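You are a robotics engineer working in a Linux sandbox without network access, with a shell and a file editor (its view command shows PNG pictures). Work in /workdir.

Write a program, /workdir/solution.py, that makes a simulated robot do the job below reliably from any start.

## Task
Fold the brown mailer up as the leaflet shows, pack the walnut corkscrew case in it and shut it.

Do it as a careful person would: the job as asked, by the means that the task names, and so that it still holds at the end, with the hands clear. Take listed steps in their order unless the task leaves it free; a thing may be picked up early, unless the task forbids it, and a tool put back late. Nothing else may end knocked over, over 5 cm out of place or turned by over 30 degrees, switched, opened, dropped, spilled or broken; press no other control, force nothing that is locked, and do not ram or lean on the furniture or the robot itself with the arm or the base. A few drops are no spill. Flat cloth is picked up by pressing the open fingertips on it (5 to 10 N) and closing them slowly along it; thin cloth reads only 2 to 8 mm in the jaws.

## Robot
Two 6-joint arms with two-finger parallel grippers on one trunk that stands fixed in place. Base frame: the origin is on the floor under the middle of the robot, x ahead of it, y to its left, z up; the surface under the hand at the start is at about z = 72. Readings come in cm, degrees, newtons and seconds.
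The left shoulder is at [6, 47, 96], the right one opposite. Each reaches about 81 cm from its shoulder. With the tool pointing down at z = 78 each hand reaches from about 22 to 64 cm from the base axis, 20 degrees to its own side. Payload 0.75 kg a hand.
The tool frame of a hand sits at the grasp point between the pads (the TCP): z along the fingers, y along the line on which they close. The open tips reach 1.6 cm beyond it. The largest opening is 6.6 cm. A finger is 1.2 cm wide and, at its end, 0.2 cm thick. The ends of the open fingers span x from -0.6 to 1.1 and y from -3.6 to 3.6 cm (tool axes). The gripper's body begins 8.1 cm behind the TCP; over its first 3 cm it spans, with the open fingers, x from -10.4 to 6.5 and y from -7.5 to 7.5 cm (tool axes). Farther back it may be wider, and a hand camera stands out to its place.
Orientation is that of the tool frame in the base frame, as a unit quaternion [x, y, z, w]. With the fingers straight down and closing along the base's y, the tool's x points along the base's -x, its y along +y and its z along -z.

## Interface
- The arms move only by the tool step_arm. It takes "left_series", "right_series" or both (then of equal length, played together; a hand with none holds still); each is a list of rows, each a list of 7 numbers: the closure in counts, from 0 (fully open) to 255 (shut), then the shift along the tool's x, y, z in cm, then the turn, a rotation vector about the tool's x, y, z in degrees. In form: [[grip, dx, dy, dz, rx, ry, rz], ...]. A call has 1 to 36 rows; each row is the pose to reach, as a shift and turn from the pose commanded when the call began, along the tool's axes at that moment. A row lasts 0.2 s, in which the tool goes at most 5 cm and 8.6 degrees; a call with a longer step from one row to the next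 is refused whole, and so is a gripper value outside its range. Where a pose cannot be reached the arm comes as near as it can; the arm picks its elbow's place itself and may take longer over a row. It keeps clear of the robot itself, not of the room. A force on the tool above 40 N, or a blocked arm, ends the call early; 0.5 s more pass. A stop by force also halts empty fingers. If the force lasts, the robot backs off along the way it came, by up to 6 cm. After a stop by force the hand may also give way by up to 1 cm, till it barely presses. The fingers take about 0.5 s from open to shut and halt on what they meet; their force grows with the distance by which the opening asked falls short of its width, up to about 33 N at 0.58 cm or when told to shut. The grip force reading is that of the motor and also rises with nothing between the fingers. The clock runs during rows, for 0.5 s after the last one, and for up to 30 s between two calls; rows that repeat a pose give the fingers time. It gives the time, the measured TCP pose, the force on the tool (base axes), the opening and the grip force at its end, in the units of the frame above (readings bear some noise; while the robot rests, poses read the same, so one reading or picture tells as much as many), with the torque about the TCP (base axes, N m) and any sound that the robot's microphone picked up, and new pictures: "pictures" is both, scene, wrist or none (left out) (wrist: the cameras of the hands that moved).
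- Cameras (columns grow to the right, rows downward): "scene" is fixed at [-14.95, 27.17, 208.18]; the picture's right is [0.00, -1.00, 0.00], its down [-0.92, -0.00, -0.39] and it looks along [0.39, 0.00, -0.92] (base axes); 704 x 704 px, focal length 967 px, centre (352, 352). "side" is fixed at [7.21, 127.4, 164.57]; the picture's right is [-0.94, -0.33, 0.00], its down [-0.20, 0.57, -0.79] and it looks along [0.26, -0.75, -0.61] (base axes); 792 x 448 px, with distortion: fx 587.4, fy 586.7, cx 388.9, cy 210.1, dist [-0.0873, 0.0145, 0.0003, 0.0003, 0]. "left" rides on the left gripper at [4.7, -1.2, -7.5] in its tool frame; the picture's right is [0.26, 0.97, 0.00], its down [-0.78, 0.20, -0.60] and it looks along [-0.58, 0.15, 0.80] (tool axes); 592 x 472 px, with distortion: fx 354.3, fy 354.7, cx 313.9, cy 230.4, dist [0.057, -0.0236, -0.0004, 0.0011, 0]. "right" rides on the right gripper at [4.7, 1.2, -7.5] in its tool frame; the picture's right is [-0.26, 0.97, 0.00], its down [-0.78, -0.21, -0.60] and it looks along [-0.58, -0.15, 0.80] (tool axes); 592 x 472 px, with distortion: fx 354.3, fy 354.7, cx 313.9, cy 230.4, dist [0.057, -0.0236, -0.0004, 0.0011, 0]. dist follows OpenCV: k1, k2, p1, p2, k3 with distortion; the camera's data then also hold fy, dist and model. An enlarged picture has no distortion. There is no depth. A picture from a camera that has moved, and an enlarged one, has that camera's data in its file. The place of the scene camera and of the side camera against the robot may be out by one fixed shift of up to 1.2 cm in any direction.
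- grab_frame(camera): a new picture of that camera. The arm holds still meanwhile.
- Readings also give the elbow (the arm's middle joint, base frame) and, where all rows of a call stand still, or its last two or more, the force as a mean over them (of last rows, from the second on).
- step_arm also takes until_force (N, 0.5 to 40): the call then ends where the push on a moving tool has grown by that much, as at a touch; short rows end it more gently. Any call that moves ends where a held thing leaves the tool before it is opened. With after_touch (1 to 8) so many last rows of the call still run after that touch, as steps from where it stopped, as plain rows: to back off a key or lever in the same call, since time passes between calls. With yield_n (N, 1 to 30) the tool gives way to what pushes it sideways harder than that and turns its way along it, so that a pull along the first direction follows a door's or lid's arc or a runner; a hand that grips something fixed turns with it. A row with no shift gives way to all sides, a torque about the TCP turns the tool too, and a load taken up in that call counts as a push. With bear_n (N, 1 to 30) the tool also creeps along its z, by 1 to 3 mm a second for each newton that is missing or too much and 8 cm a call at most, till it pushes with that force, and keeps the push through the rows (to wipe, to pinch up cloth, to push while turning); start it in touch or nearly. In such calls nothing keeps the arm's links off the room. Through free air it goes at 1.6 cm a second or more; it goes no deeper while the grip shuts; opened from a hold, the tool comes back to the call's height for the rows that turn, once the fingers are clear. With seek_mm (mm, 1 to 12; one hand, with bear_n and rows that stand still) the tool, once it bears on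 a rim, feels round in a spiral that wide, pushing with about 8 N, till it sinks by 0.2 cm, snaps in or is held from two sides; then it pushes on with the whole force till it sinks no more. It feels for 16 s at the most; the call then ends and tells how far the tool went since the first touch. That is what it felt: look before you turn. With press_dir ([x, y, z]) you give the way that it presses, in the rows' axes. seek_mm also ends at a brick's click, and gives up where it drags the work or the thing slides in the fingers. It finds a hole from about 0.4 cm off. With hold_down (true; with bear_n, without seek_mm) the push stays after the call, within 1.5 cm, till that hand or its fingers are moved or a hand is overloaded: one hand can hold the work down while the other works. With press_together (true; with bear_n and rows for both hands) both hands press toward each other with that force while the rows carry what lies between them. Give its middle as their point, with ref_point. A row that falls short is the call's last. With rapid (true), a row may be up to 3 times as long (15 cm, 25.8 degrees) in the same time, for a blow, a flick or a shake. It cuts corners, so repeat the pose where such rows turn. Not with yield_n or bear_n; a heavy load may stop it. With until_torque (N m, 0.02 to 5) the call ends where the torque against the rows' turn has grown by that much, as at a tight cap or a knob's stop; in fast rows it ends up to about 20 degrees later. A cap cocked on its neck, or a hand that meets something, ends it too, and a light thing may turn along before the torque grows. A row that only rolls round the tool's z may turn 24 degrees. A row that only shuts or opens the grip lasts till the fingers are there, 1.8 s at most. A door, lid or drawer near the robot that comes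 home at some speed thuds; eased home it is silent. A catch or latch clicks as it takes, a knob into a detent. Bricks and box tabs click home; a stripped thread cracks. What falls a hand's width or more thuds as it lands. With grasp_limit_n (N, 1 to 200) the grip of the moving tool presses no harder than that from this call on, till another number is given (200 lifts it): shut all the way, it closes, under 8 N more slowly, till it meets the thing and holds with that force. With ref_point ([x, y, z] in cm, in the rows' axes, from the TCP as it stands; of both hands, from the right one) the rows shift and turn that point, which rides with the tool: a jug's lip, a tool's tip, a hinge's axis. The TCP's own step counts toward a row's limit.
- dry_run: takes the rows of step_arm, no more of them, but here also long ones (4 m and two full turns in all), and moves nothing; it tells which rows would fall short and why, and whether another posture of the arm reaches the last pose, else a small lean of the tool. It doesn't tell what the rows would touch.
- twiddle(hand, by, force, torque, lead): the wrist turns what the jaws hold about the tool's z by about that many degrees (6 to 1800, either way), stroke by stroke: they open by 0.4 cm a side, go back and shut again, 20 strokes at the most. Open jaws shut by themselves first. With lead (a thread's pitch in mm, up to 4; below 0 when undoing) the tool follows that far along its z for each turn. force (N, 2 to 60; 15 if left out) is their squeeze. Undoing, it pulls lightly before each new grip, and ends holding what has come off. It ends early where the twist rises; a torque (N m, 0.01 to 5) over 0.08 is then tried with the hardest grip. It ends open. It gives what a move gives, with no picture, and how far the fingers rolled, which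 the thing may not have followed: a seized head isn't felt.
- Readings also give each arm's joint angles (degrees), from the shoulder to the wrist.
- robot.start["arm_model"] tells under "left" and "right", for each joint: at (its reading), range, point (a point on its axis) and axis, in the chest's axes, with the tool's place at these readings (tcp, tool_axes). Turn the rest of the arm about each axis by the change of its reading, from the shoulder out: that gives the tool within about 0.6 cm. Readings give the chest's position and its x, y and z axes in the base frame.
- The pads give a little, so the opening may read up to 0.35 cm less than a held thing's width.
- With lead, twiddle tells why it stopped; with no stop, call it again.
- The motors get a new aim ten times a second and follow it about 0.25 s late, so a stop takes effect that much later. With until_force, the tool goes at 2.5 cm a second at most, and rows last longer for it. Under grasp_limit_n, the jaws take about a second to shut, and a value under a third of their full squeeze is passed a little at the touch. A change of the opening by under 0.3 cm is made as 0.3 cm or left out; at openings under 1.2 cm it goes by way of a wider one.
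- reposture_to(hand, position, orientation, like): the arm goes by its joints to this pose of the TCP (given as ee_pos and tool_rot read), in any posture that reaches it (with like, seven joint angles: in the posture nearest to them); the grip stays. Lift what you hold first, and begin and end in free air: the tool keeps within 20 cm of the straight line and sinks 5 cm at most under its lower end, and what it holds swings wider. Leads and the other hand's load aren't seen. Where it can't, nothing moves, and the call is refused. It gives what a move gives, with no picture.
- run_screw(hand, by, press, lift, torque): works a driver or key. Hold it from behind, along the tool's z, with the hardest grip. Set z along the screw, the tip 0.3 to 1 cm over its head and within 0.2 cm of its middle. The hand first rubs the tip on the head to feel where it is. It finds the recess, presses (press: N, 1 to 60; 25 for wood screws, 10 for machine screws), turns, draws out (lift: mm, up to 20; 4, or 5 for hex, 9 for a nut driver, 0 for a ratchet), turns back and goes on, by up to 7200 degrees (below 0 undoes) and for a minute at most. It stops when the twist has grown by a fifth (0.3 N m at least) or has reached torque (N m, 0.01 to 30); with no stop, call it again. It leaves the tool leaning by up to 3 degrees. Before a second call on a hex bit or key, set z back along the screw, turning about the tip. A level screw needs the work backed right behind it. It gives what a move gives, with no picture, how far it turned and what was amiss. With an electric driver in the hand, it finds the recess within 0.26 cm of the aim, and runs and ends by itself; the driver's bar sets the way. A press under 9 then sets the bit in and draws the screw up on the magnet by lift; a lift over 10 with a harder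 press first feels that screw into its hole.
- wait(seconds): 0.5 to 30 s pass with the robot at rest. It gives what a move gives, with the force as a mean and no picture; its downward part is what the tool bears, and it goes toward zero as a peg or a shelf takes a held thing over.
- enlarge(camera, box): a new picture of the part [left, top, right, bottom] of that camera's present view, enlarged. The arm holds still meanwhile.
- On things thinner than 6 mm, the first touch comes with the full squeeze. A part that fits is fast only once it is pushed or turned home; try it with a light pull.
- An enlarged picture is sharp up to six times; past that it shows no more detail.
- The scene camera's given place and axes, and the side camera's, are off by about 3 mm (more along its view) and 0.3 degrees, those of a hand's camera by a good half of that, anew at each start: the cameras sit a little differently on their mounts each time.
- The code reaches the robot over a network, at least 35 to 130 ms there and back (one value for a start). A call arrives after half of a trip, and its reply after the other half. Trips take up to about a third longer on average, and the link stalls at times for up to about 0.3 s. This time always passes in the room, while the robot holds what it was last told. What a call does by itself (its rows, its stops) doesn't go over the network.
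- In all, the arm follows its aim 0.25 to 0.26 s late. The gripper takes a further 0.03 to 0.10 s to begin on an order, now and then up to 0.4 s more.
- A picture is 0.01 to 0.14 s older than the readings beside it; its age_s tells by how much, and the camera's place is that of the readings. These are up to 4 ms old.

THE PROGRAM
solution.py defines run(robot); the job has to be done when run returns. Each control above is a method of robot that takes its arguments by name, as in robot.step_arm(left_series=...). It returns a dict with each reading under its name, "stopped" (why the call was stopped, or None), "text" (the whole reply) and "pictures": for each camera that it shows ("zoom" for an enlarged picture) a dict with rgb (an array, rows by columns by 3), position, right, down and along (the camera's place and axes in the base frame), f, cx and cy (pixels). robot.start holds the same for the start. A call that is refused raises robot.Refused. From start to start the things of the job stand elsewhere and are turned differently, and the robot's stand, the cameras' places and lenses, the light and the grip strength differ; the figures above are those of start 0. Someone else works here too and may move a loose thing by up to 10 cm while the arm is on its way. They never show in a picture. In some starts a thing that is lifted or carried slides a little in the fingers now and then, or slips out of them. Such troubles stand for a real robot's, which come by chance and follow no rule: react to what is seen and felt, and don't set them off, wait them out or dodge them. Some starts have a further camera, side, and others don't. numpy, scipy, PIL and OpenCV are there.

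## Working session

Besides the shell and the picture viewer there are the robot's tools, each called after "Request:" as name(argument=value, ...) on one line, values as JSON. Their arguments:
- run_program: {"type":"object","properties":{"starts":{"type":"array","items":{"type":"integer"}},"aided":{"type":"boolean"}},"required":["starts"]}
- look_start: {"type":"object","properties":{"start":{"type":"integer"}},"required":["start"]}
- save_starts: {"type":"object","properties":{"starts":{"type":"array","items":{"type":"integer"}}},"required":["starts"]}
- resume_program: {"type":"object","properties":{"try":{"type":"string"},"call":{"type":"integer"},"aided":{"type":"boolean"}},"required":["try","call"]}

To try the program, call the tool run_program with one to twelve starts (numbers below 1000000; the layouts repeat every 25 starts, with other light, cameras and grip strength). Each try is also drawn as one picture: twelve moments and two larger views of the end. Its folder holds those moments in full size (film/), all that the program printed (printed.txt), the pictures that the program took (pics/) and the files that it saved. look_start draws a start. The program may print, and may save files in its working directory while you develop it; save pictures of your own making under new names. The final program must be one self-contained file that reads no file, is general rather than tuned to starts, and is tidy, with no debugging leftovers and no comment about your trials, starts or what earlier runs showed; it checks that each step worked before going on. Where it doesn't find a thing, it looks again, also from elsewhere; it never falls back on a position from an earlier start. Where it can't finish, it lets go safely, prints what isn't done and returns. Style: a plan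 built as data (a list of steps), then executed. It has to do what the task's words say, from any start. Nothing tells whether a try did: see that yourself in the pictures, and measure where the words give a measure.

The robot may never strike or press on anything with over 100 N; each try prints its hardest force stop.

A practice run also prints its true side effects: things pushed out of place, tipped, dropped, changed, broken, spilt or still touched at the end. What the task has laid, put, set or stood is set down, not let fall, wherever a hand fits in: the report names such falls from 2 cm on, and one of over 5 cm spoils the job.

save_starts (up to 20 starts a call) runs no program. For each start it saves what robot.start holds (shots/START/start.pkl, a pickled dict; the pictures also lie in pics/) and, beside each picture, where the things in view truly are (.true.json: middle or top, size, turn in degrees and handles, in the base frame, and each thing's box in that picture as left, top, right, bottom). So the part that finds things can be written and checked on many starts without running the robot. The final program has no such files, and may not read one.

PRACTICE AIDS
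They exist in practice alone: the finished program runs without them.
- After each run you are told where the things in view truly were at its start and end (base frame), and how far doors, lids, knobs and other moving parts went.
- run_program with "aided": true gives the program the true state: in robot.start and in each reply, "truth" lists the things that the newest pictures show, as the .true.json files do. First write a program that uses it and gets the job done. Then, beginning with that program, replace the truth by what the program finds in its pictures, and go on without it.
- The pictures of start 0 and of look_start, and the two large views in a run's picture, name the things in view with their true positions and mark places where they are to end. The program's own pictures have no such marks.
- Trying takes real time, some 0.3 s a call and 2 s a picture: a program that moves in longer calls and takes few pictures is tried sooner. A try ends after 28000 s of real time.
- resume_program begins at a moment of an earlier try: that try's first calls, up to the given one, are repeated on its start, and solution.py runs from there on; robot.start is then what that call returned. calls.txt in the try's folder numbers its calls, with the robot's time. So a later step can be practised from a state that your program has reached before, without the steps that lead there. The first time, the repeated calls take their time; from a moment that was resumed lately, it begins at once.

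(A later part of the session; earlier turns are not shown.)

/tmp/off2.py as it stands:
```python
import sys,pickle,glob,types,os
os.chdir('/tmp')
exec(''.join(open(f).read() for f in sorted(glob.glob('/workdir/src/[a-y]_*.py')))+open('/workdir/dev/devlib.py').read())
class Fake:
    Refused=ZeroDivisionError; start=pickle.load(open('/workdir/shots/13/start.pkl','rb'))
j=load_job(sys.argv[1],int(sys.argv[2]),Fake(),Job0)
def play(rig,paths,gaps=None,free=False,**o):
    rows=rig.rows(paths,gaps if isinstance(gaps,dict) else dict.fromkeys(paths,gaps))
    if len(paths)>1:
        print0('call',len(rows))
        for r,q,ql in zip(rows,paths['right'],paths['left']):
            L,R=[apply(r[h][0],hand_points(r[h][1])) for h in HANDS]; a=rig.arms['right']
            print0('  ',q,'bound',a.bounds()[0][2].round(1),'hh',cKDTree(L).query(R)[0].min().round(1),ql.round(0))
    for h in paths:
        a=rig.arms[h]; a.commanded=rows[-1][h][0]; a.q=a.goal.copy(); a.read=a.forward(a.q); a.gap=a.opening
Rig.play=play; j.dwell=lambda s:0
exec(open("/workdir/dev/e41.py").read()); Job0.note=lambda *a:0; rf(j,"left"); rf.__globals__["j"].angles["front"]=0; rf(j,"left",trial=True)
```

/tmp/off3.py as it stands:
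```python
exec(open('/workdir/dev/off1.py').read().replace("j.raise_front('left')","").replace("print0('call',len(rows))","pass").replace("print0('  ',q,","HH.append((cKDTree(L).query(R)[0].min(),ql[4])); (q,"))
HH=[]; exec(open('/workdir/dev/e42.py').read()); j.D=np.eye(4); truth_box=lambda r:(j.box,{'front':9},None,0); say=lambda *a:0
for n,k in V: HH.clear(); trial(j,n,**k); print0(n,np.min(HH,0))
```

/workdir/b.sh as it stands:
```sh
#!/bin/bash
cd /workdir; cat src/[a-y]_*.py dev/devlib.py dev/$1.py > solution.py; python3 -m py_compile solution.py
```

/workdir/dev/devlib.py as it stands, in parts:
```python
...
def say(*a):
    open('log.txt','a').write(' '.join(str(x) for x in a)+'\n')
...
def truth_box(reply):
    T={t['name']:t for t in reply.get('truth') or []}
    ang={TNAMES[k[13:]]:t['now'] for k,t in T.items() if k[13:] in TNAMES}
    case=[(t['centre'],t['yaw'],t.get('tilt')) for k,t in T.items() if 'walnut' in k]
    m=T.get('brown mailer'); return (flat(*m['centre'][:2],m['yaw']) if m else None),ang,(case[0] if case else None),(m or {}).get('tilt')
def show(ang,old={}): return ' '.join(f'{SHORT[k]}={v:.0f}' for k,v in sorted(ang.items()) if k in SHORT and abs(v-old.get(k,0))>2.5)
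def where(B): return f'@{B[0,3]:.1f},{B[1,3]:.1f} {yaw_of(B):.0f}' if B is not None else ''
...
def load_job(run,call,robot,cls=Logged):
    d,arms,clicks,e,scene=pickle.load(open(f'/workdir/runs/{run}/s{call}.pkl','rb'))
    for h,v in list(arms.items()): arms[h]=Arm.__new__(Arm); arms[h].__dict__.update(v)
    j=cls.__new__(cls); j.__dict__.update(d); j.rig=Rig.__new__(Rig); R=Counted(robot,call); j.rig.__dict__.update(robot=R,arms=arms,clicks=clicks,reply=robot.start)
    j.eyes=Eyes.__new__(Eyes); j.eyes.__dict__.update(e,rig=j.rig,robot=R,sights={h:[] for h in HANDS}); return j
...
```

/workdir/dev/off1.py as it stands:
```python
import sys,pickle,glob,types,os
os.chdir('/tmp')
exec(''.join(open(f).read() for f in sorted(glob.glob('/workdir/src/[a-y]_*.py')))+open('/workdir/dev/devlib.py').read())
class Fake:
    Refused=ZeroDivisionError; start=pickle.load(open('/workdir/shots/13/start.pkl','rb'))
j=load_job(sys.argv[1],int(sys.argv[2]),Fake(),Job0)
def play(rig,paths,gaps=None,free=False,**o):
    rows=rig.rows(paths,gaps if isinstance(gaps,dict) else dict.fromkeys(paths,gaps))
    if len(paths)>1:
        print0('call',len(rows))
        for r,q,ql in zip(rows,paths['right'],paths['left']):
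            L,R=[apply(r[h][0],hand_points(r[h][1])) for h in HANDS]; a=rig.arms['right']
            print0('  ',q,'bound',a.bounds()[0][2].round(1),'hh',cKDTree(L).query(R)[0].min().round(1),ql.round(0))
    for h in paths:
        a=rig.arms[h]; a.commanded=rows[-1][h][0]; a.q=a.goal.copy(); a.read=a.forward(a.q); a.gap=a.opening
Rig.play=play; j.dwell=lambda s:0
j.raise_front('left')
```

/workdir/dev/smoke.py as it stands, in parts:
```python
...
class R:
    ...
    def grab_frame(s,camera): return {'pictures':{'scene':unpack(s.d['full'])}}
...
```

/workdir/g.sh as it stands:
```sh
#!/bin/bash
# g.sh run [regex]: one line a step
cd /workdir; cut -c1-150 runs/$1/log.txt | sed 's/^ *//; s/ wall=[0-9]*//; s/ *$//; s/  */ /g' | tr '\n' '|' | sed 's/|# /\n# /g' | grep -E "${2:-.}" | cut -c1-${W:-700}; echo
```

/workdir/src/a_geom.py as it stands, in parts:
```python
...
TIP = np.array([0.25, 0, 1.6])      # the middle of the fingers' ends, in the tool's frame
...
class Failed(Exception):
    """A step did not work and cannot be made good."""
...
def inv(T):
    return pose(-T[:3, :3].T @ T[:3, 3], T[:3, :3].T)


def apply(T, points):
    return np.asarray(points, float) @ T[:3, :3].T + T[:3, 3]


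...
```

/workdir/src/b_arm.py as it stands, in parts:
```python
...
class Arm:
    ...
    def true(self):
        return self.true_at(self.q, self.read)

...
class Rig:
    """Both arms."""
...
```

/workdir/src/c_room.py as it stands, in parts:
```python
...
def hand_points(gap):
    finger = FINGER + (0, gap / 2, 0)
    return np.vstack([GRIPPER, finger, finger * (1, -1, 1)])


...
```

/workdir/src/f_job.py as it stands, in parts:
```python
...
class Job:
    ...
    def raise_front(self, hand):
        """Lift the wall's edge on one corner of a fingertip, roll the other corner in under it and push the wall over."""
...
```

```bash
cd /workdir; for r in runs/086_start*; do echo "== $r $(grep -c '^#' $r/log.txt) steps: $(grep '^#' $r/log.txt | sed 's/  t=.*//' | sort | uniq -c | awk '$1>1' | sed 's/  */ /g; s/# //' | tr '\n' ';')"; done; for s in 105 106 109 110 112 114 115 117 119 122 123; do W=900 ./g.sh 086_start$s 'close the lid' | sed -E 's/ (lbe|lfe|rbe|rfe|li|lo|lt|ri|ro|rt|lw|rw|B|F)=[-0-9]+//g; s/H\([^)]*\)F[0-9]+//g; s/ [RL]\([^)]*\) g[0-9.]+//g; s/@[0-9.,-]+ -?[0-9]+//g; s/  */ /g'; done
```

```text
== runs/086_start104 34 steps:  2 fold in the left back ear; 4 fold the left wing; 2 set the mailer square for the back wall; 2 set the mailer square for the front wall; 4 set the mailer square for the lid;
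== runs/086_start105 33 steps:  3 pack the case; 2 set the mailer square for the ears and side walls; 2 set the mailer square for the lid;
== runs/086_start106 33 steps:  2 move the case out of the way of the front wall; 3 set the mailer square for the ears and side walls;
== runs/086_start109 31 steps:  2 set the mailer square for the ears and side walls; 4 set the mailer square for the front wall;
== runs/086_start110 32 steps:  3 roll in the left inner wall; 3 set the mailer square for the ears and side walls;
== runs/086_start112 33 steps:  2 pack the case; 2 set the mailer square for the ears and side walls; 2 set the mailer square for the front wall; 2 set the mailer square for the lid;
== runs/086_start114 31 steps:  2 move the case out of the way of the front wall; 2 set the mailer square for the lid;
== runs/086_start115 33 steps:  2 move the case out of the way of the front wall; 2 raise the front wall; 2 set the mailer square for the ears and side walls; 2 set the mailer square for the front wall;
== runs/086_start117 32 steps:  2 move the case out of the way of the front wall; 3 set the mailer square for the ears and side walls;
== runs/086_start119 32 steps:  2 move the case out of the way of the front wall; 2 raise the front wall;
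== runs/086_start122 31 steps:  2 raise the front wall; 2 set the mailer square for the front wall;
== runs/086_start123 35 steps:  4 fold in the left back ear; 2 move the case out of the way of the front wall; 2 raise the front wall; 2 set the mailer square for the back wall; 2 set the mailer square for the ears and side walls; 2 set the mailer square for the lid;
# close the lid t=999 call=456|held F19 |at F4 |pushed F12 lid=19 tuck=90 |pushed F10 lid=26 tuck=103 |pushed F19 lid=29 tuck=108 |pushed F17 lid=30 tuck=113 |entered F11 lid=81 tuck=112 |pressed F22 lid=92 tuck=88 |off lid=92 tuck=88 |=> lid=93 tuck=90 rfe!89

# close the lid t=1006 call=456|held F17 |at F6 tuck=57 |pushed F15 lid=17 tuck=97 |pushed F7 lid=14 tuck=115 |TXT stopped in row 6 (right hand): the held thing left the tool; the commanded pose is now the measured one|pushed F14 lid=18 tuck=126 t1|pushed F21 lid=18 tuck=122 t1|entered F6 lid=73 tuck=127 |pressed F14 lid=91 tuck=88 |off lid=91 tuck=88 |=> 

# close the lid t=1006 call=432|held F18 lid=2 |at F5 lid=2 |pushed F18 lid=18 tuck=91 |pushed F12 lid=21 tuck=104 |pushed F25 lid=22 tuck=122 |TXT stopped in row 3 (right hand): the held thing left the tool; the commanded pose is now the measured one|pushed F6 lid=18 tuck=130 |entered F9 lid=76 tuck=127 |pressed F19 lid=91 tuck=88 |off li

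# close the lid t=1095 call=489|held F19 lid=5 |at F13 lid=5 |pushed F7 lid=17 tuck=87 |pushed F11 lid=26 tuck=110 |pushed F25 lid=26 tuck=117 |pushed F22 lid=28 tuck=112 |TXT stopped in row 4 (right hand): the held thing left the tool; the commanded pose is now the measured one|entered F15 lid=82 tuck=114 |pressed F26 lid=92 r

# close the lid t=1035 call=462|held F16 lid=4 |at F5 lid=4 |pushed F16 lid=17 tuck=95 |pushed F9 lid=22 tuck=106 |pushed F22 lid=21 tuck=117 |pushed F23 lid=26 tuck=116 |entered F7 lid=77 tuck=120 |pressed F18 lid=91 tuck=88 |off lid=92 tuck=88 |=> lid=93 tuck=90 

# close the lid t=991 call=435|held F17 lid=4 |at F6 lid=4 |pushed F19 lid=18 tuck=94 |pushed F10 lid=22 tuck=108 |pushed F24 lid=21 tuck=124 |pushed F24 lid=25 tuck=120 |entered F6 lid=78 tuck=124 |pressed F24 lid=92 tuck=88 |off lid=91 tuck=88 |=> lid=90 tuck=85 

# close the lid t=1027 call=460|held F21 |at F6 |pushed F17 lid=17 tuck=90 |pushed F10 lid=26 tuck=106 |TXT stopped in row 5 (right hand): the held thing left the tool; the commanded pose is now the measured one|pushed F21 lid=20 tuck=114 |pushed F20 lid=23 tuck=112 |entered F7 lid=71 tuck=118 |pressed F13 lid=90 tuck=90 |off lid=91 tuck=88 |=> lid=93 tuck=82

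# close the lid t=1026 call=455|held F17 |at F6 |pushed F8 lid=12 tuck=87 |pushed F11 lid=21 tuck=110 |pushed F25 lid=20 tuck=116 |pushed F25 lid=23 tuck=117 |entered F6 lid=76 tuck=122 |pressed F18 lid=91 tuck=88 |off lid=92 tuck=88 |=> lid=93 tuck=82 lt!81

# close the lid t=1041 call=461|held F13 |at F4 |pushed F14 lid=16 tuck=92 |pushed F10 lid=26 tuck=109 |pushed F18 lid=25 tuck=110 |pushed F19 lid=27 tuck=112 |entered F6 lid=80 tuck=107 |pressed F20 lid=92 tuck=88 |off lid=92 tuck=88 |=> lid=92 tuck=91 (scene: lid=25 tuck=114)

# close the lid t=989 call=446|held F17 |at F5 |pushed F12 lid=19 tuck=88 |pushed F10 lid=29 tuck=102 |pushed F19 lid=34 tuck=105 |pushed F17 lid=33 tuck=109 |entered F8 lid=81 tuck=108 |pressed F24 lid=92 tuck=88 |off lid=92 tuck=88 |=> lid=93 tuck=91 

# close the lid t=1135 call=501|held F21 |at F5 |pushed F15 lid=18 tuck=91 |pushed F10 lid=26 tuck=107 |pushed F18 lid=23 tuck=110 |pushed F17 lid=25 tuck=112 |TXT stopped in row 4 (right hand): the held thing left the tool; the commanded pose is now the measured one|entered F7 lid=72 tuck=121 |pressed F12 lid=91 tuck=89 |off lid=91 ri
```

```bash
cd /workdir; S=3 python3 dev/off2.py 086_start122 112 'j.raise_front("left")' right 2>&1 | head -70; sed -n 112,124p runs/086_start122/calls.txt; sed -n 286,305p src/f_job.py
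```

```text
call 113 20
   1 [ 31. -13. 109.   2.  83.   8.] F 12.0 worst 12.0 tip [ 29.7 -31.2 101.7] wrist [ 31. -32. 123.] low 37.6
   4 [ 33.  -5. 105.   9.  76.  23.] F 12.0 worst 12.0 tip [ 32.4 -25.6  99.4] wrist [ 34. -29. 121.] low 34.9
   7 [ 34.   4. 101.  16.  70.  38.] F 12.0 worst 12.0 tip [ 34.8 -20.1  96.8] wrist [ 37. -26. 118.] low 31.8
   10 [36. 13. 97. 23. 63. 52.] F 12.0 worst 13.0 tip [ 37.  -14.9  93.8] wrist [ 39. -23. 114.] low 27.6
   13 [37. 22. 93. 30. 56. 67.] F 12.0 worst 13.0 tip [ 39.  -10.1  90.2] wrist [ 41. -20. 109.] low 22.0
   16 [39. 30. 89. 37. 49. 82.] F 13.0 worst 13.0 tip [40.8 -6.  86.2] wrist [ 42. -18. 104.] low 16.2
   19 [40. 39. 84. 44. 42. 96.] F 13.0 worst 14.0 tip [42.3 -2.7 81.5] wrist [ 43. -16.  99.] low 10.6
call 114 5
   1 [ 42.  45.  81.  47.  39. 101.] F 13.0 worst 14.0 tip [42.8 -0.8 78.5] wrist [ 43. -14.  96.] low 7.5
   4 [ 44.  53.  73.  47.  37. 103.] F 15.0 worst 15.0 tip [42.8  2.2 74.5] wrist [ 43. -11.  92.] low 3.5
call 115 6
   1 [ 45.  56.  70.  46.  36. 104.] F 15.0 worst 16.0 tip [42.6  3.3 72.6] wrist [ 43. -10.  90.] low 1.7
   4 [ 45.  58.  70.  45.  37. 104.] F 8.0 worst 16.0 tip [42.2  2.8 71. ] wrist [ 43. -10.  89.] low 0.6
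call 118 19
   1 [ 45.  58.  70.  44.  37. 104.] F 15.0 worst 16.0 tip [41.8  2.3 70.1] wrist [ 43. -10.  88.] low -0.0
   4 [ 46.  58.  70.  44.  37. 104.] F 8.0 worst 16.0 tip [41.1  2.5 70. ] wrist [ 42. -10.  88.] low -0.1
   7 [ 47.  59.  70.  44.  38. 104.] F 8.0 worst 16.0 tip [39.9  3.  69.8] wrist [42. -9. 88.] low -0.3
   10 [ 47.  59.  70.  44.  38. 104.] F 0.0 worst 16.0 tip [39.4  3.1 69.7] wrist [41. -9. 88.] low -0.4
   13 [ 48.  59.  70.  44.  39. 104.] F 8.0 worst 16.0 tip [38.4  3.5 69.5] wrist [41. -8. 88.] low -0.5
   16 [ 48.  59.  70.  44.  39. 104.] F 0.0 worst 16.0 tip [38.4  3.5 69.5] wrist [41. -8. 88.] low -0.5
   19 [ 48.  59.  70.  44.  39. 104.] F 0.0 worst 16.0 tip [38.4  3.5 69.5] wrist [41. -8. 88.] low -0.5
call 119 9
   1 [ 48.  59.  70.  44.  39. 104.] F 16.0 worst 16.0 tip [38.4  3.5 69.5] wrist [41. -8. 88.] low -0.5
   4 [ 48.  59.  70.  44.  39. 104.] F 0.0 worst 16.0 tip [38.4  3.5 69.5] wrist [41. -8. 88.] low -0.5
   7 [ 48.  59.  70.  44.  39. 104.] F 0.0 worst 16.0 tip [38.4  3.5 69.5] wrist [41. -8. 88.] low -0.5
call 120 9
   1 [ 48.  59.  70.  44.  39. 104.] F 8.0 worst 16.0 tip [38.3  3.5 69.6] wrist [41. -8. 88.] low -0.5
   4 [ 48.  59.  70.  45.  39. 104.] F 8.0 worst 16.0 tip [38.2  3.9 69.8] wrist [41. -8. 88.] low -0.4
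   7 [ 48.  59.  70.  45.  38. 104.] F 8.0 worst 16.0 tip [38.6  3.9 69.9] wrist [41. -8. 88.] low -0.3
call 121 12
   1 [ 48.  59.  70.  45.  38. 104.] F 8.0 worst 16.0 tip [38.9  3.7 69.9] wrist [41. -8. 88.] low -0.3
   4 [ 48.  59.  70.  45.  38. 104.] F 8.0 worst 16.0 tip [39.   3.7 69.9] wrist [41. -8. 88.] low -0.3
   7 [ 47.  59.  70.  45.  38. 104.] F 8.0 worst 16.0 tip [39.4  3.5 69.9] wrist [41. -9. 88.] low -0.2
   10 [ 47.  59.  70.  44.  38. 104.] F 8.0 worst 16.0 tip [39.9  3.2 70. ] wrist [42. -9. 88.] low -0.2
call 122 5
   1 [ 46.  58.  70.  44.  37. 104.] F 8.0 worst 16.0 tip [41.3  2.5 70. ] wrist [ 42. -10.  88.] low -0.1
   4 [ 45.  58.  70.  44.  37. 104.] F 8.0 worst 16.0 tip [41.8  2.3 70.1] wrist [ 43. -10.  88.] low -0.0
112 144.4 s wait
113 149.0 s step_arm
114 150.6 s step_arm
115 152.4 s step_arm
116 156.8 s step_arm
117 158.2 s step_arm
118 162.7 s step_arm
119 165.1 s step_arm
120 167.4 s step_arm
121 170.4 s step_arm
122 172.8 s step_arm
123 176.8 s step_arm
124 181.4 s step_arm
            self.lift_off((hand,))
            raise Failed("the finger slipped off the edge")

    def raise_front(self, hand):
        """Lift the wall's edge on one corner of a fingertip, roll the other corner in under it and push the wall over."""
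        def hooking(height, tilt, heading, down):
            R = rot_y(tilt) @ aim(heading, np.interp(heading, [81, 98], [5.5, 6.5]), 90)
            return tips((6, -9.95, height), R, -OPEN / 2, 0.85), OPEN, (0.9, 9, -down)

        def station(a, load=1.0):
            R = rot_y(17) @ aim(np.interp(a, [25, 60], [98, 90]), np.interp(a, [80, 130], [6.5, 12]), 90)
            gap = np.interp(a, [50, 100], [OPEN, 3])
            if a < 82:
                point = on_panel("front", {"front": a}, 6, -9.95) - (0, 0, np.interp(a, [35, 65], [0, 0.9]))
            else:
                point = on_panel("front", {"front": a}, 6, -8.85)
            push = np.interp(a, [25, 45, 62, 90, 130, 150], [9, 7, 6.3, 6, 4.5, 3]) * np.array([np.interp(a, [15, 45], [0.1, -0.35]), 1, 0])
            down = np.interp(a, [15, 40, 80, 130, 150], [-4, 0, 0, 4.5, 6])
            return tips(point, R, -gap / 2, np.interp(a, [60, 82], [0.85, 0])), gap, load * (push - [0, 0, down])
```

```bash
cd /workdir; python3 dev/off3.py 086_start122 112 'j.raise_front("left")'; for r in runs/08[3-6]_start*; do ./g.sh $(basename $r) 'raise the front' | sed -E 's/ (lfe|rfe)=[-0-9]+//g; s/ g[0-9.]+//g; s/@[0-9.,-]+ -?[0-9]+//g; s/# raise the front wall t=[0-9]+ call=//; s/TXT[^|]*//; s/FAIL.*stopped in (row [0-9]+).*/STOP \1/; s/\|over.*//; s/  */ /g' | sed "s/^/$(basename $r | sed s/_start/:/) /" | grep -v ' $' ; done; cat dev/e44.py
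```

```text
>> j.raise_front("left") missr=0.0 hh=2.8 plat=7.4 cardr=0.2 table=-0.5 q6r=69.9 missl=0.0 leaf=13.0 q5=12.7 elbow=69.7 cardl=6.7 q6l=10.4
083:49 143|held R(0.3 0.1 0.0) F17 |lifted L(0.0 0.2 0.0) F8 H(0.6 -0.1 -0.0)F20 F=4 ||STOP row 7
083:52 122|held R(0.2 0.1 -0.1) F17 |lifted L(0.1 -0.0 0.1) F13 H(0.5 -0.1 -0.1)F22 F=4 |rolled L(-0.5 0.4 -0.3) F18 H(0.7 0.0 -0.1)F21 F=10 ||STOP row 9
083:52 153|held R(0.4 0.2 -0.1) F16 F=12 |lifted L(0.4 0.1 0.1) F8 H(0.6 -0.1 -0.1)F18 F=17 |rolled L(0.0 0.6 0.1) F13 H(0.7 -0.1 -0.1)F19 F=30 |half L(0.1 0.6 -0.0) F11 H(0.7 -0.1 -0.1)F20 F=64 t1
086:115 120|held R(0.4 0.3 -0.0) F17 |lifted L(-0.2 0.1 0.1) F11 H(0.7 -0.0 -0.1)F25 F=5 ||STOP row 8
086:119 122|held R(0.3 0.3 0.0) F20 |lifted L(0.0 0.0 0.2) F12 H(0.5 0.1 -0.0)F23 F=4 |rolled L(-0.4 0.3 -0.5) F19 H(0.7 0.2 0.0)F22 F=8 ||STOP row 9
086:119 143|held R(0.2 -0.0 -0.0) F19 |lifted L(0.6 0.6 0.2) F11 H(0.4 -0.2 -0.0)F21 F=23 |rolled L(0.3 1.5 0.4) F14 H(0.4 -0.2 -0.0)F21 F=46 |half L(0.2 0.8 0.1) F12 H(0.3 -0.3 0.0)F21 F=65 t1
086:122 112|held R(0.2 0.2 -0.1) F14 |lifted L(-0.3 0.3 0.0) F10 H(0.5 -0.1 -0.1)F19 F=4 |rolled L(-0.6 0.5 -0.6) F19 H(0.6 0.0 -0.1)F18 F=8 ||STOP row 9
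086:122 139|held R(0.3 0.2 -0.1) F16 F=13 |lifted L(0.3 0.4 0.0) F11 H(0.6 -0.1 -0.1)F21 F=16 |rolled L(0.1 1.0 0.3) F14 H(0.6 -0.1 -0.1)F21 F=32 |half L(0.1 0.8 -0.0) F12 H(0.6 -0.1 -0.0)F22 F=64 t1
086:123 90|held R(0.3 0.1 -0.0) F21 |lifted L(-0.1 0.3 0.0) F14 H(0.6 -0.3 -0.1)F18 F=4 |rolled L(-0.5 0.5 -0.5) F16 H(0.8 -0.3 -0.1)F17 F=8 ||STOP row 9
086:123 107|held R(0.5 0.4 -0.1) F20 F=11 |lifted L(-0.2 0.6 0.0) F8 H(0.7 0.0 -0.1)F23 F=15 |rolled L(-0.3 0.8 -0.1) F13 H(0.7 0.0 -0.1)F22 F=26 |half L(-0.3 0.5 -0.3) F12 H(0.7 -0.1 -0.1)F23 F=58 t1
def run(robot):
    t=robot.start['time']
    if t<100:
        j=load_job('083_start30',50,robot)
        for k in range(2):
            try: j.begin('drag'); j.bring(flat(37.8,4.5,-90)); j.park()
            except Failed as e: j.recover()
            j.look()
        return
    j=load_job('083_start48',525 if t<1150 else 561,robot); j.pressed=False
    finish(j)
```

```bash
cd /workdir; cat > dev/e45.py <<'EOF'
def run(robot):
    j=load_job('086_start122',112,robot)
    play0=Rig.play; cnt=[0]
    def play(rig,paths,gaps=None,free=False,**o):
        if len(paths)==2:
            cnt[0]+=1
            if cnt[0]==3:
                n=len(paths['left'])
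                for a,b in [(0,4),(4,6)]+[(k,k+1) for k in range(6,n)]:
                    g={h:(None if v is None else np.broadcast_to(v,n)[a:b]) for h,v in gaps.items()}
                    try: play0(rig,{h:p[a:b] for h,p in paths.items()},g)
                    finally:
                        B,ang,_,tilt=truth_box(rig.reply)
                        say(b,*[f"{h[0]} F{A.force.round()} dq{(A.q-A.goal).round(1)} tip{apply(inv(j.box)@A.true(),TIP).round(1)}" for h,A in rig.arms.items()],show(ang),where(B),tilt)
                        say('   hh',cKDTree(apply(rig.arms['left'].true(),hand_points(6))).query(apply(rig.arms['right'].true(),hand_points(6.6)))[0].min())
                for c in ('scene','left','right'): rig.robot.grab_frame(camera=c)
                raise Failed('end')
        return play0(rig,paths,gaps,free,**o)
    Rig.play=play
    try: j.raise_front('left')
    except Failed as e: say(e)
EOF
./b.sh e45
```

```text
(no output)
```

Request:
resume_program(try="086_start122", call=112, aided=true)

```text
start 122: the program ran to its end; ended at 170 s after 15 calls; force stops 0; side effects: mailer is still touched; mailer front is still touched; mailer back is still touched; picture: runs/087_start122/film.png
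truly, at the start (base frame, cm): brown mailer middle [30.2, 14.0, 72.1], turned -95.0 degrees; walnut corkscrew case middle [43.4, -14.2, 73.4], turned 23.0 degrees; brown mailer inside top [30.6, 13.9, 72.3], turned -95.0 degrees; brown mailer right inner wall middle [28.6, -2.6, 72.1], turned to 0.0 degrees (shut 90.0, open 0.0); brown mailer right wall top middle [28.8, 0.1, 72.1], turned to 0.0 degrees (shut 90.0, open 0.0); brown mailer right back ear middle [36.5, 2.6, 72.1], turned to 0.0 degrees (shut 90.0, open 0.0); brown mailer right outer wall middle [29.1, 2.8, 72.1], turned to -0.0 degrees (shut 90.0, open 0.0); brown mailer right lid wing middle [44.3, 3.2, 72.1], turned to 0.0 degrees (shut 90.0, open 0.0); brown mailer right front ear middle [21.8, 4.0, 72.1], turned to -0.0 degrees (shut 90.0, open 0.0); brown mailer left outer wall middle [31.2, 25.2, 72.1], turned to -0.0 degrees (shut 90.0, open 0.0); brown mailer left back ear middle [38.6, 23.9, 72.1], turned to 0.0 degrees (shut 90.0, open 0.0); brown mailer left wall top middle [31.5, 27.9, 72.1], turned to -0.0 degrees (shut 90.0, open 0.0); brown mailer left inner wall middle [31.8, 30.5, 72.1], turned to 0.0 degrees (shut 90.0, open 0.0); brown mailer back wall middle [37.7, 13.3, 72.1], turned to -0.0 degrees (shut 90.0, open 0.0); brown mailer left front ear middle [23.8, 25.3, 72.1], turned to -0.0 degrees (shut 90.0, open 0.0); brown mailer left lid wing middle [46.1, 21.9, 72.1], turned to 0.0 degrees (shut 90.0, open 0.0)
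truly, at the end (base frame, cm): brown mailer middle [38.6, 4.3, 72.1], turned -91.0 degrees; walnut corkscrew case middle [61.3, -19.7, 73.4], turned 0.0 degrees; brown mailer inside top [39.0, 4.3, 72.3], turned -91.0 degrees; brown mailer back wall middle [46.2, 4.1, 72.1], turned to -0.0 degrees (shut 90.0, open 0.0); brown mailer left front ear middle [32.3, 15.1, 73.9], turned to 0.1 degrees (shut 90.0, open 0.0); brown mailer front wall middle [32.0, 4.4, 74.0], turned to 52.2 degrees (shut 90.0, open 0.0); brown mailer left outer wall middle [38.8, 15.5, 72.2], turned to 0.1 degrees (shut 90.0, open 0.0); brown mailer right back ear middle [45.8, -6.6, 72.2], turned to 0.1 degrees (shut 90.0, open 0.0); brown mailer right outer wall middle [38.4, -7.0, 72.2], turned to 0.1 degrees (shut 90.0, open 0.0); brown mailer left wall top middle [38.9, 18.3, 72.2], turned to 0.3 degrees (shut 90.0, open 0.0); brown mailer lid middle [53.5, 4.0, 72.2], turned to 0.1 degrees (shut 90.0, open 0.0); brown mailer left inner wall middle [38.9, 20.9, 72.2], turned to -0.0 degrees (shut 90.0, open 0.0); brown mailer right wall top middle [38.3, -9.7, 72.2], turned to 0.4 degrees (shut 90.0, open 0.0); brown mailer right lid wing middle [53.5, -5.4, 72.2], turned to 0.1 degrees (shut 90.0, open 0.0); brown mailer left back ear middle [46.2, 14.8, 72.2], turned to 0.2 degrees (shut 90.0, open 0.0); brown mailer right front ear middle [31.9, -6.3, 73.9], turned to 0.0 degrees (shut 90.0, open 0.0)
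truly, parts that move: brown mailer right inner wall turns from 90 (shut) to 0 (open) degrees: 0 at the start, 0 to 0 on the way, -0 at the end; brown mailer right wall top turns from 90 (shut) to 0 (open) degrees: 0 at the start, 0 to 0.4 on the way, 0.4 at the end; brown mailer right back ear turns from 90 (shut) to 0 (open) degrees: 0 at the start, 0 to 0.1 on the way, 0.1 at the end; brown mailer right outer wall turns from 90 (shut) to 0 (open) degrees: -0 at the start, -0 to 0.1 on the way, 0.1 at the end; brown mailer right lid wing turns from 90 (shut) to 0 (open) degrees: 0 at the start, 0 to 0.1 on the way, 0.1 at the end; brown mailer right front ear turns from 90 (shut) to 0 (open) degrees: -0 at the start, -0 to -0 on the way, 0 at the end; brown mailer left outer wall turns from 90 (shut) to 0 (open) degrees: -0 at the start, -0 to 0.1 on the way, 0.1 at the end; brown mailer left back ear turns from 90 (shut) to 0 (open) degrees: 0 at the start, 0 to 0.2 on the way, 0.2 at the end
```

```bash
cd /workdir; cat runs/087_start122/log.txt; ls runs/087_start122/pics
```

```text
    held R(0.2 0.2 -0.1) g6.6 F14  @38.3,4.4 -89 
    lifted L(-0.2 0.2 0.0) g6.6 F10 H(0.4 -0.2 -0.1)F19 F=4 @38.2,4.3 -89 
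    rolled L(-0.6 0.5 -0.5) g6.6 F20 H(0.6 -0.1 -0.0)F18 F=9 @38.6,4.3 -91 
4 l F[-11.   6. -13.] dq[ 1.8  1.1  1.3  0.4  0.9 -1.4] tip[-6.9 -5.7  2.2] r F[ 9. -1. 18.] dq[-3.6 -1.7 -1.8  0.2 -0.1  0.5] tip[1.3 4.4 0.6] F=22 @38.6,4.3 -91 1
   hh 7.435631267323024
6 l F[-10.   6. -12.] dq[ 1.8  1.   0.9 -0.8  1.2 -0.6] tip[-6.7 -5.4  2.8] r F[ 4. -7. 20.] dq[-3.4 -1.7 -1.7  0.2  0.2  0.5] tip[1.3 4.4 0.6] F=30 @38.6,4.3 -91 1
   hh 7.075539591971317
7 l F[-11.   7.  -9.] dq[ 1.8  0.8  0.9 -0.8  1.2 -0.5] tip[-6.8 -5.2  3. ] r F[ 2. -8. 18.] dq[-3.3 -1.7 -1.7  0.2  0.2  0.5] tip[1.3 4.4 0.6] F=34 @38.6,4.3 -91 0
   hh 6.915042161891889
8 l F[-8.  2. -7.] dq[ 1.7  0.5  0.5 -0.   1.1 -1. ] tip[-6.5 -4.8  3.5] r F[ -1. -10.  18.] dq[-3.3 -1.7 -1.7  0.1  0.3  0.4] tip[1.3 4.4 0.6] F=45 @38.6,4.3 -91 0
   hh 6.602780883708228
9 l F[-6.  1. -6.] dq[ 1.7  0.4  0.6  0.   0.6 -0.6] tip[-6.4 -4.6  3.6] r F[ 4. -5. 18.] dq[-3.2 -1.7 -1.7  0.1  0.3  0.3] tip[1.3 4.4 0.6] F=52 @38.6,4.3 -91 0
   hh 6.465525723145178
end
151_scene.json
151_scene.png
152_left.json
152_left.png
153_right.json
153_right.png
```

```bash
cd /workdir; cat > dev/e45.py <<'EOF'
def run(robot):
    j=load_job('086_start122',112,robot)
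    play0=Rig.play; cnt=[0]
    def play(rig,paths,gaps=None,free=False,**o):
        if len(paths)==2:
            cnt[0]+=1
            try: play0(rig,paths,gaps,free,**o)
            finally:
                B,ang,_,tilt=truth_box(rig.reply)
                say(cnt,*[f"{h[0]} F{A.force.round()} dq{(A.q-paths[h][-1]).round(1)} tip{apply(inv(j.box)@A.true(),TIP).round(1)}" for h,A in rig.arms.items()],show(ang),where(B),tilt)
            if cnt[0]==3:
                for k in range(4):
                    for p in (paths['left'][-3:][::-1],paths['left'][-3:]):
                        play0(rig,{'left':p,'right':paths['right'][-1:]*3}); say('  ',rig.arms['right'].force.round(),end='') if 0 else say('  ',rig.arms['right'].force.round())
                raise Failed('end')
            return
        return play0(rig,paths,gaps,free,**o)
    Rig.play=play
    try: j.raise_front('left')
    except Failed as e: say(e); say(j.rig.reply['text'][:900])
EOF
./b.sh e45
```

```text
(no output)
```

Request:
resume_program(try="086_start122", call=112, aided=true)

```text
start 122: the program ran to its end; ended at 168 s after 8 calls; force stops 1, the hardest at 40 N; side effects: mailer back is still touched; picture: runs/088_start122/film.png
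truly, at the start (base frame, cm): brown mailer middle [30.2, 14.0, 72.1], turned -95.0 degrees; walnut corkscrew case middle [43.4, -14.2, 73.4], turned 23.0 degrees; brown mailer inside top [30.6, 13.9, 72.3], turned -95.0 degrees; brown mailer right inner wall middle [28.6, -2.6, 72.1], turned to 0.0 degrees (shut 90.0, open 0.0); brown mailer right wall top middle [28.8, 0.1, 72.1], turned to 0.0 degrees (shut 90.0, open 0.0); brown mailer right back ear middle [36.5, 2.6, 72.1], turned to 0.0 degrees (shut 90.0, open 0.0); brown mailer right outer wall middle [29.1, 2.8, 72.1], turned to -0.0 degrees (shut 90.0, open 0.0); brown mailer right lid wing middle [44.3, 3.2, 72.1], turned to 0.0 degrees (shut 90.0, open 0.0); brown mailer right front ear middle [21.8, 4.0, 72.1], turned to -0.0 degrees (shut 90.0, open 0.0); brown mailer left outer wall middle [31.2, 25.2, 72.1], turned to -0.0 degrees (shut 90.0, open 0.0); brown mailer left back ear middle [38.6, 23.9, 72.1], turned to 0.0 degrees (shut 90.0, open 0.0); brown mailer left wall top middle [31.5, 27.9, 72.1], turned to -0.0 degrees (shut 90.0, open 0.0); brown mailer left inner wall middle [31.8, 30.5, 72.1], turned to 0.0 degrees (shut 90.0, open 0.0); brown mailer back wall middle [37.7, 13.3, 72.1], turned to -0.0 degrees (shut 90.0, open 0.0); brown mailer left front ear middle [23.8, 25.3, 72.1], turned to -0.0 degrees (shut 90.0, open 0.0); brown mailer left lid wing middle [46.1, 21.9, 72.1], turned to 0.0 degrees (shut 90.0, open 0.0)
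truly, at the end (base frame, cm): brown mailer middle [39.0, 4.4, 72.2], turned -93.0 degrees; walnut corkscrew case middle [61.3, -19.7, 73.4], turned 0.0 degrees; brown mailer inside top [39.4, 4.4, 72.3], turned -93.0 degrees; brown mailer back wall middle [46.6, 4.0, 72.2], turned to 0.2 degrees (shut 90.0, open 0.0); brown mailer left front ear middle [32.3, 15.5, 72.8], turned to 0.1 degrees (shut 90.0, open 0.0); brown mailer front wall middle [31.6, 4.9, 72.9], turned to 17.2 degrees (shut 90.0, open 0.0); brown mailer right back ear middle [45.8, -6.7, 72.2], turned to 0.1 degrees (shut 90.0, open 0.0); brown mailer left outer wall middle [39.7, 15.7, 72.2], turned to 0.0 degrees (shut 90.0, open 0.0); brown mailer right outer wall middle [38.4, -6.8, 72.2], turned to 0.6 degrees (shut 90.0, open 0.0); brown mailer left wall top middle [39.8, 18.4, 72.2], turned to 0.3 degrees (shut 90.0, open 0.0); brown mailer lid middle [54.0, 3.6, 72.2], turned to 0.0 degrees (shut 90.0, open 0.0); brown mailer right wall top middle [38.3, -9.5, 72.2], turned to 0.4 degrees (shut 90.0, open 0.0); brown mailer left inner wall middle [40.0, 21.0, 72.2], turned to -0.0 degrees (shut 90.0, open 0.0); brown mailer right lid wing middle [53.6, -5.8, 72.2], turned to 0.2 degrees (shut 90.0, open 0.0); brown mailer left back ear middle [47.0, 14.7, 72.2], turned to 0.2 degrees (shut 90.0, open 0.0); brown mailer right front ear middle [31.1, -5.8, 72.8], turned to 0.0 degrees (shut 90.0, open 0.0)
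truly, parts that move: brown mailer right inner wall turns from 90 (shut) to 0 (open) degrees: 0 at the start, 0 to 0 on the way, -0 at the end; brown mailer right wall top turns from 90 (shut) to 0 (open) degrees: 0 at the start, 0 to 0.4 on the way, 0.4 at the end; brown mailer right back ear turns from 90 (shut) to 0 (open) degrees: 0 at the start, 0 to 0.1 on the way, 0.1 at the end; brown mailer right outer wall turns from 90 (shut) to 0 (open) degrees: -0 at the start, -0 to 0.6 on the way, 0.6 at the end; brown mailer right lid wing turns from 90 (shut) to 0 (open) degrees: 0 at the start, 0 to 0.2 on the way, 0.2 at the end; brown mailer right front ear turns from 90 (shut) to 0 (open) degrees: -0 at the start, -0 to -0 on the way, 0 at the end; brown mailer left outer wall turns from 90 (shut) to 0 (open) degrees: -0 at the start, -0 to -0 on the way, 0 at the end; brown mailer left back ear turns from 90 (shut) to 0 (open) degrees: 0 at the start, 0 to 0.2 on the way, 0.2 at the end
```

```bash
cd /workdir; cat runs/088_start122/log.txt
```

```text
    held R(0.2 0.1 -0.1) g6.6 F15  @38.4,4.5 -89 
[1] l F[-8. -0.  4.] dq[ 2.9  0.1  0.5 -1.9  1.8 -0.8] tip[-7.3 -6.5  0.3] r F[ 8.  1. 15.] dq[-3.1 -1.9 -1.4  1.4 -0.8 -0.5] tip[1.3 4.2 0.6] F=4 @38.3,4.3 -89 0
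    lifted L(-0.2 0.3 0.0) g6.6 F9 H(0.5 -0.3 -0.1)F17 F=4 @38.3,4.3 -89 
[2] l F[-13.   6. -12.] dq[ 2.4  1.4  0.9  0.1  1.2 -0.2] tip[-6.8 -6.   0.9] r F[ 9.  1. 16.] dq[-3.3 -2.  -1.4  1.3 -0.7 -0.4] tip[1.4 4.4 0.6] F=8 @38.6,4.4 -91 0
    rolled L(-0.5 0.5 -0.6) g6.6 F19 H(0.6 -0.1 -0.0)F19 F=8 @38.6,4.4 -91 
      TXT stopped in row 9 (right hand): the force on the tool passed its limit at 40 N (the readings are from after the stop); the commanded pose is now the measured one
[3] l F[-1. -0.  2.] dq[ 2.4  0.6  1.  -0.4  0.6 -2.2] tip[-6.4 -5.2  3.3] r F[-4. -4.  1.] dq[-3.4 -1.8 -1.5  0.7  0.2 -0. ] tip[1.4 4.5 0.7] F=17 @39.0,4.4 -93 0
stopped in row 9 (right hand): the force on the tool passed its limit at 40 N (the readings are from after the stop); the commanded pose is now the measured one
time: 167.5
left_ee_pos: [32.61, 11.49, 76.47]
left_tool_rot: [-0.678, 0.721, -0.136, -0.048]
left_wrist_force: [-0.7, -0.5, 1.9]
left_torque: [-0.12, -0.03, 0.12]
left_finger_gap: 5.85
left_gripper_force: 0.0
left_joint angles: [51.2, 29.9, 0.0, 111.5, 11.1, 22.9, 128.0]
left_elbow: [18.59, 31.29, 119.0]
right_ee_pos: [42.81, 1.75, 73.84]
right_tool_rot: [0.686, 0.659, 0.199, -0.234]
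right_wrist_force: [-4.2, -3.9, 1.0]
right_torque: [0.08, -0.13, -0.17]
right_finger_gap: 6.57
right_gripper_force: 0.1
right_joint angles: [44.6, 56.8, 0.0, 68.7, 45.4, 38.4, 104.3]
right_elbow: [26.18, -27.11, 107.5]
left joints allow a turn about the tool's z of: [300.0, -50.0]
right joints allow a turn about the tool's z of: [70.0, -280.0]
chest position: [-0.01, -0.02, 96.01]
chest axes: [[1.0, 0.0, 0.0], [0.0, 1.0, 0.0], [0.0, 0.0, 1.0]]
stops so far: 1, the hardest at 40 N
stopped in row 9 (right han
```

```bash
cd /workdir; cat > dev/e45.py <<'EOF'
def run(robot):
    t=robot.start['time']
    R,c=min((('086_start122',112,144.4),('086_start123',90,120),('086_start119',122,167),('086_start115',120,159)),key=lambda r:abs(r[2]-t))[:2]
    j=load_job(R,c,robot)
    play0=Rig.play; cnt=[0]; keep={}
    def play(rig,paths,gaps=None,free=False,**o):
        if len(paths)==2:
            cnt[0]+=1
            if cnt[0]==1: keep['q']=paths['right'][-1]
            else: paths={**paths,'right':[keep['q']]*len(paths['right'])}
            try: play0(rig,paths,gaps,free,**o)
            finally:
                B,ang,_,tilt=truth_box(rig.reply)
                say(cnt,*[f"{h[0]} F{A.force.round()} tip{apply(inv(j.box)@A.true(),TIP).round(1)}" for h,A in rig.arms.items()],show(ang),where(B),tilt)
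            if cnt[0]==3: raise Failed('end')
            return
        return play0(rig,paths,gaps,free,**o)
    Rig.play=play
    try: j.raise_front('left')
    except Failed as e: say(e)
EOF
./b.sh e45
```

```text
(no output)
```

Request:
resume_program(try="086_start122", call=112, aided=true)

```text
start 122: the program ran to its end; ended at 167 s after 8 calls; force stops 0; side effects: mailer is still touched; mailer front is still touched; mailer back is still touched; picture: runs/089_start122/film.png
truly, at the start (base frame, cm): brown mailer middle [30.2, 14.0, 72.1], turned -95.0 degrees; walnut corkscrew case middle [43.4, -14.2, 73.4], turned 23.0 degrees; brown mailer inside top [30.6, 13.9, 72.3], turned -95.0 degrees; brown mailer right inner wall middle [28.6, -2.6, 72.1], turned to 0.0 degrees (shut 90.0, open 0.0); brown mailer right wall top middle [28.8, 0.1, 72.1], turned to 0.0 degrees (shut 90.0, open 0.0); brown mailer right back ear middle [36.5, 2.6, 72.1], turned to 0.0 degrees (shut 90.0, open 0.0); brown mailer right outer wall middle [29.1, 2.8, 72.1], turned to -0.0 degrees (shut 90.0, open 0.0); brown mailer right lid wing middle [44.3, 3.2, 72.1], turned to 0.0 degrees (shut 90.0, open 0.0); brown mailer right front ear middle [21.8, 4.0, 72.1], turned to -0.0 degrees (shut 90.0, open 0.0); brown mailer left outer wall middle [31.2, 25.2, 72.1], turned to -0.0 degrees (shut 90.0, open 0.0); brown mailer left back ear middle [38.6, 23.9, 72.1], turned to 0.0 degrees (shut 90.0, open 0.0); brown mailer left wall top middle [31.5, 27.9, 72.1], turned to -0.0 degrees (shut 90.0, open 0.0); brown mailer left inner wall middle [31.8, 30.5, 72.1], turned to 0.0 degrees (shut 90.0, open 0.0); brown mailer back wall middle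 [37.7, 13.3, 72.1], turned to -0.0 degrees (shut 90.0, open 0.0); brown mailer left front ear middle [23.8, 25.3, 72.1], turned to -0.0 degrees (shut 90.0, open 0.0); brown mailer left lid wing middle [46.1, 21.9, 72.1], turned to 0.0 degrees (shut 90.0, open 0.0)
truly, at the end (base frame, cm): brown mailer middle [38.5, 4.3, 72.1], turned -91.0 degrees; walnut corkscrew case middle [61.3, -19.7, 73.4], turned 0.0 degrees; brown mailer inside top [38.9, 4.2, 72.3], turned -91.0 degrees; brown mailer back wall middle [46.1, 4.2, 72.1], turned to -0.0 degrees (shut 90.0, open 0.0); brown mailer left front ear middle [32.0, 15.0, 73.9], turned to 0.2 degrees (shut 90.0, open 0.0); brown mailer front wall middle [31.8, 4.3, 73.9], turned to 49.2 degrees (shut 90.0, open 0.0); brown mailer left outer wall middle [38.7, 15.5, 72.2], turned to 0.2 degrees (shut 90.0, open 0.0); brown mailer right back ear middle [45.8, -6.5, 72.2], turned to 0.3 degrees (shut 90.0, open 0.0); brown mailer right outer wall middle [38.4, -7.0, 72.2], turned to 0.2 degrees (shut 90.0, open 0.0); brown mailer left wall top middle [38.7, 18.2, 72.2], turned to 0.3 degrees (shut 90.0, open 0.0); brown mailer lid middle [53.4, 4.1, 72.1], turned to 0.0 degrees (shut 90.0, open 0.0); brown mailer left inner wall middle [38.7, 20.9, 72.2], turned to -0.0 degrees (shut 90.0, open 0.0); brown mailer right wall top middle [38.3, -9.7, 72.2], turned to 0.4 degrees (shut 90.0, open 0.0); brown mailer right lid wing middle [53.4, -5.4, 72.2], turned to 0.2 degrees (shut 90.0, open 0.0); brown mailer left back ear middle [46.1, 14.9, 72.2], turned to 0.3 degrees (shut 90.0, open 0.0); brown mailer right front ear middle [31.7, -6.4, 73.9], turned to 0.1 degrees (shut 90.0, open 0.0)
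truly, parts that move: brown mailer right inner wall turns from 90 (shut) to 0 (open) degrees: 0 at the start, 0 to 0 on the way, -0 at the end; brown mailer right wall top turns from 90 (shut) to 0 (open) degrees: 0 at the start, 0 to 0.4 on the way, 0.4 at the end; brown mailer right back ear turns from 90 (shut) to 0 (open) degrees: 0 at the start, 0 to 0.3 on the way, 0.3 at the end; brown mailer right outer wall turns from 90 (shut) to 0 (open) degrees: -0 at the start, -0 to 0.2 on the way, 0.2 at the end; brown mailer right lid wing turns from 90 (shut) to 0 (open) degrees: 0 at the start, 0 to 0.2 on the way, 0.2 at the end; brown mailer right front ear turns from 90 (shut) to 0 (open) degrees: -0 at the start, -0 to 0.1 on the way, 0.1 at the end; brown mailer left outer wall turns from 90 (shut) to 0 (open) degrees: -0 at the start, -0 to 0.2 on the way, 0.2 at the end; brown mailer left back ear turns from 90 (shut) to 0 (open) degrees: 0 at the start, 0 to 0.3 on the way, 0.3 at the end
```

```bash
cd /workdir; cat runs/089_start122/log.txt | cut -c1-150
```

```text
    held R(0.2 0.2 -0.1) g6.6 F14  @38.3,4.4 -89 
[1] l F[-8. -0.  4.] tip[-7.3 -6.6  0.3] r F[ 6.  0. 16.] tip[1.3 4.3 0.6] F=4 @38.2,4.2 -89 0
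    lifted L(-0.1 0.2 0.0) g6.6 F9 H(0.5 -0.2 -0.1)F17 F=4 @38.2,4.2 -89 
[2] l F[-13.   6. -12.] tip[-6.7 -6.2  1. ] r F[ 8. -1. 16.] tip[1.4 4.4 0.6] F=8 @38.5,4.3 -91 0
    rolled L(-0.5 0.3 -0.5) g6.6 F19 H(0.6 -0.1 -0.1)F18 F=8 @38.5,4.3 -91 
[3] l F[-8.  2. -6.] tip[-6.3 -4.9  3.5] r F[ 7. -1. 16.] tip[1.4 4.4 0.6] F=49 @38.5,4.3 -91 0
end
```

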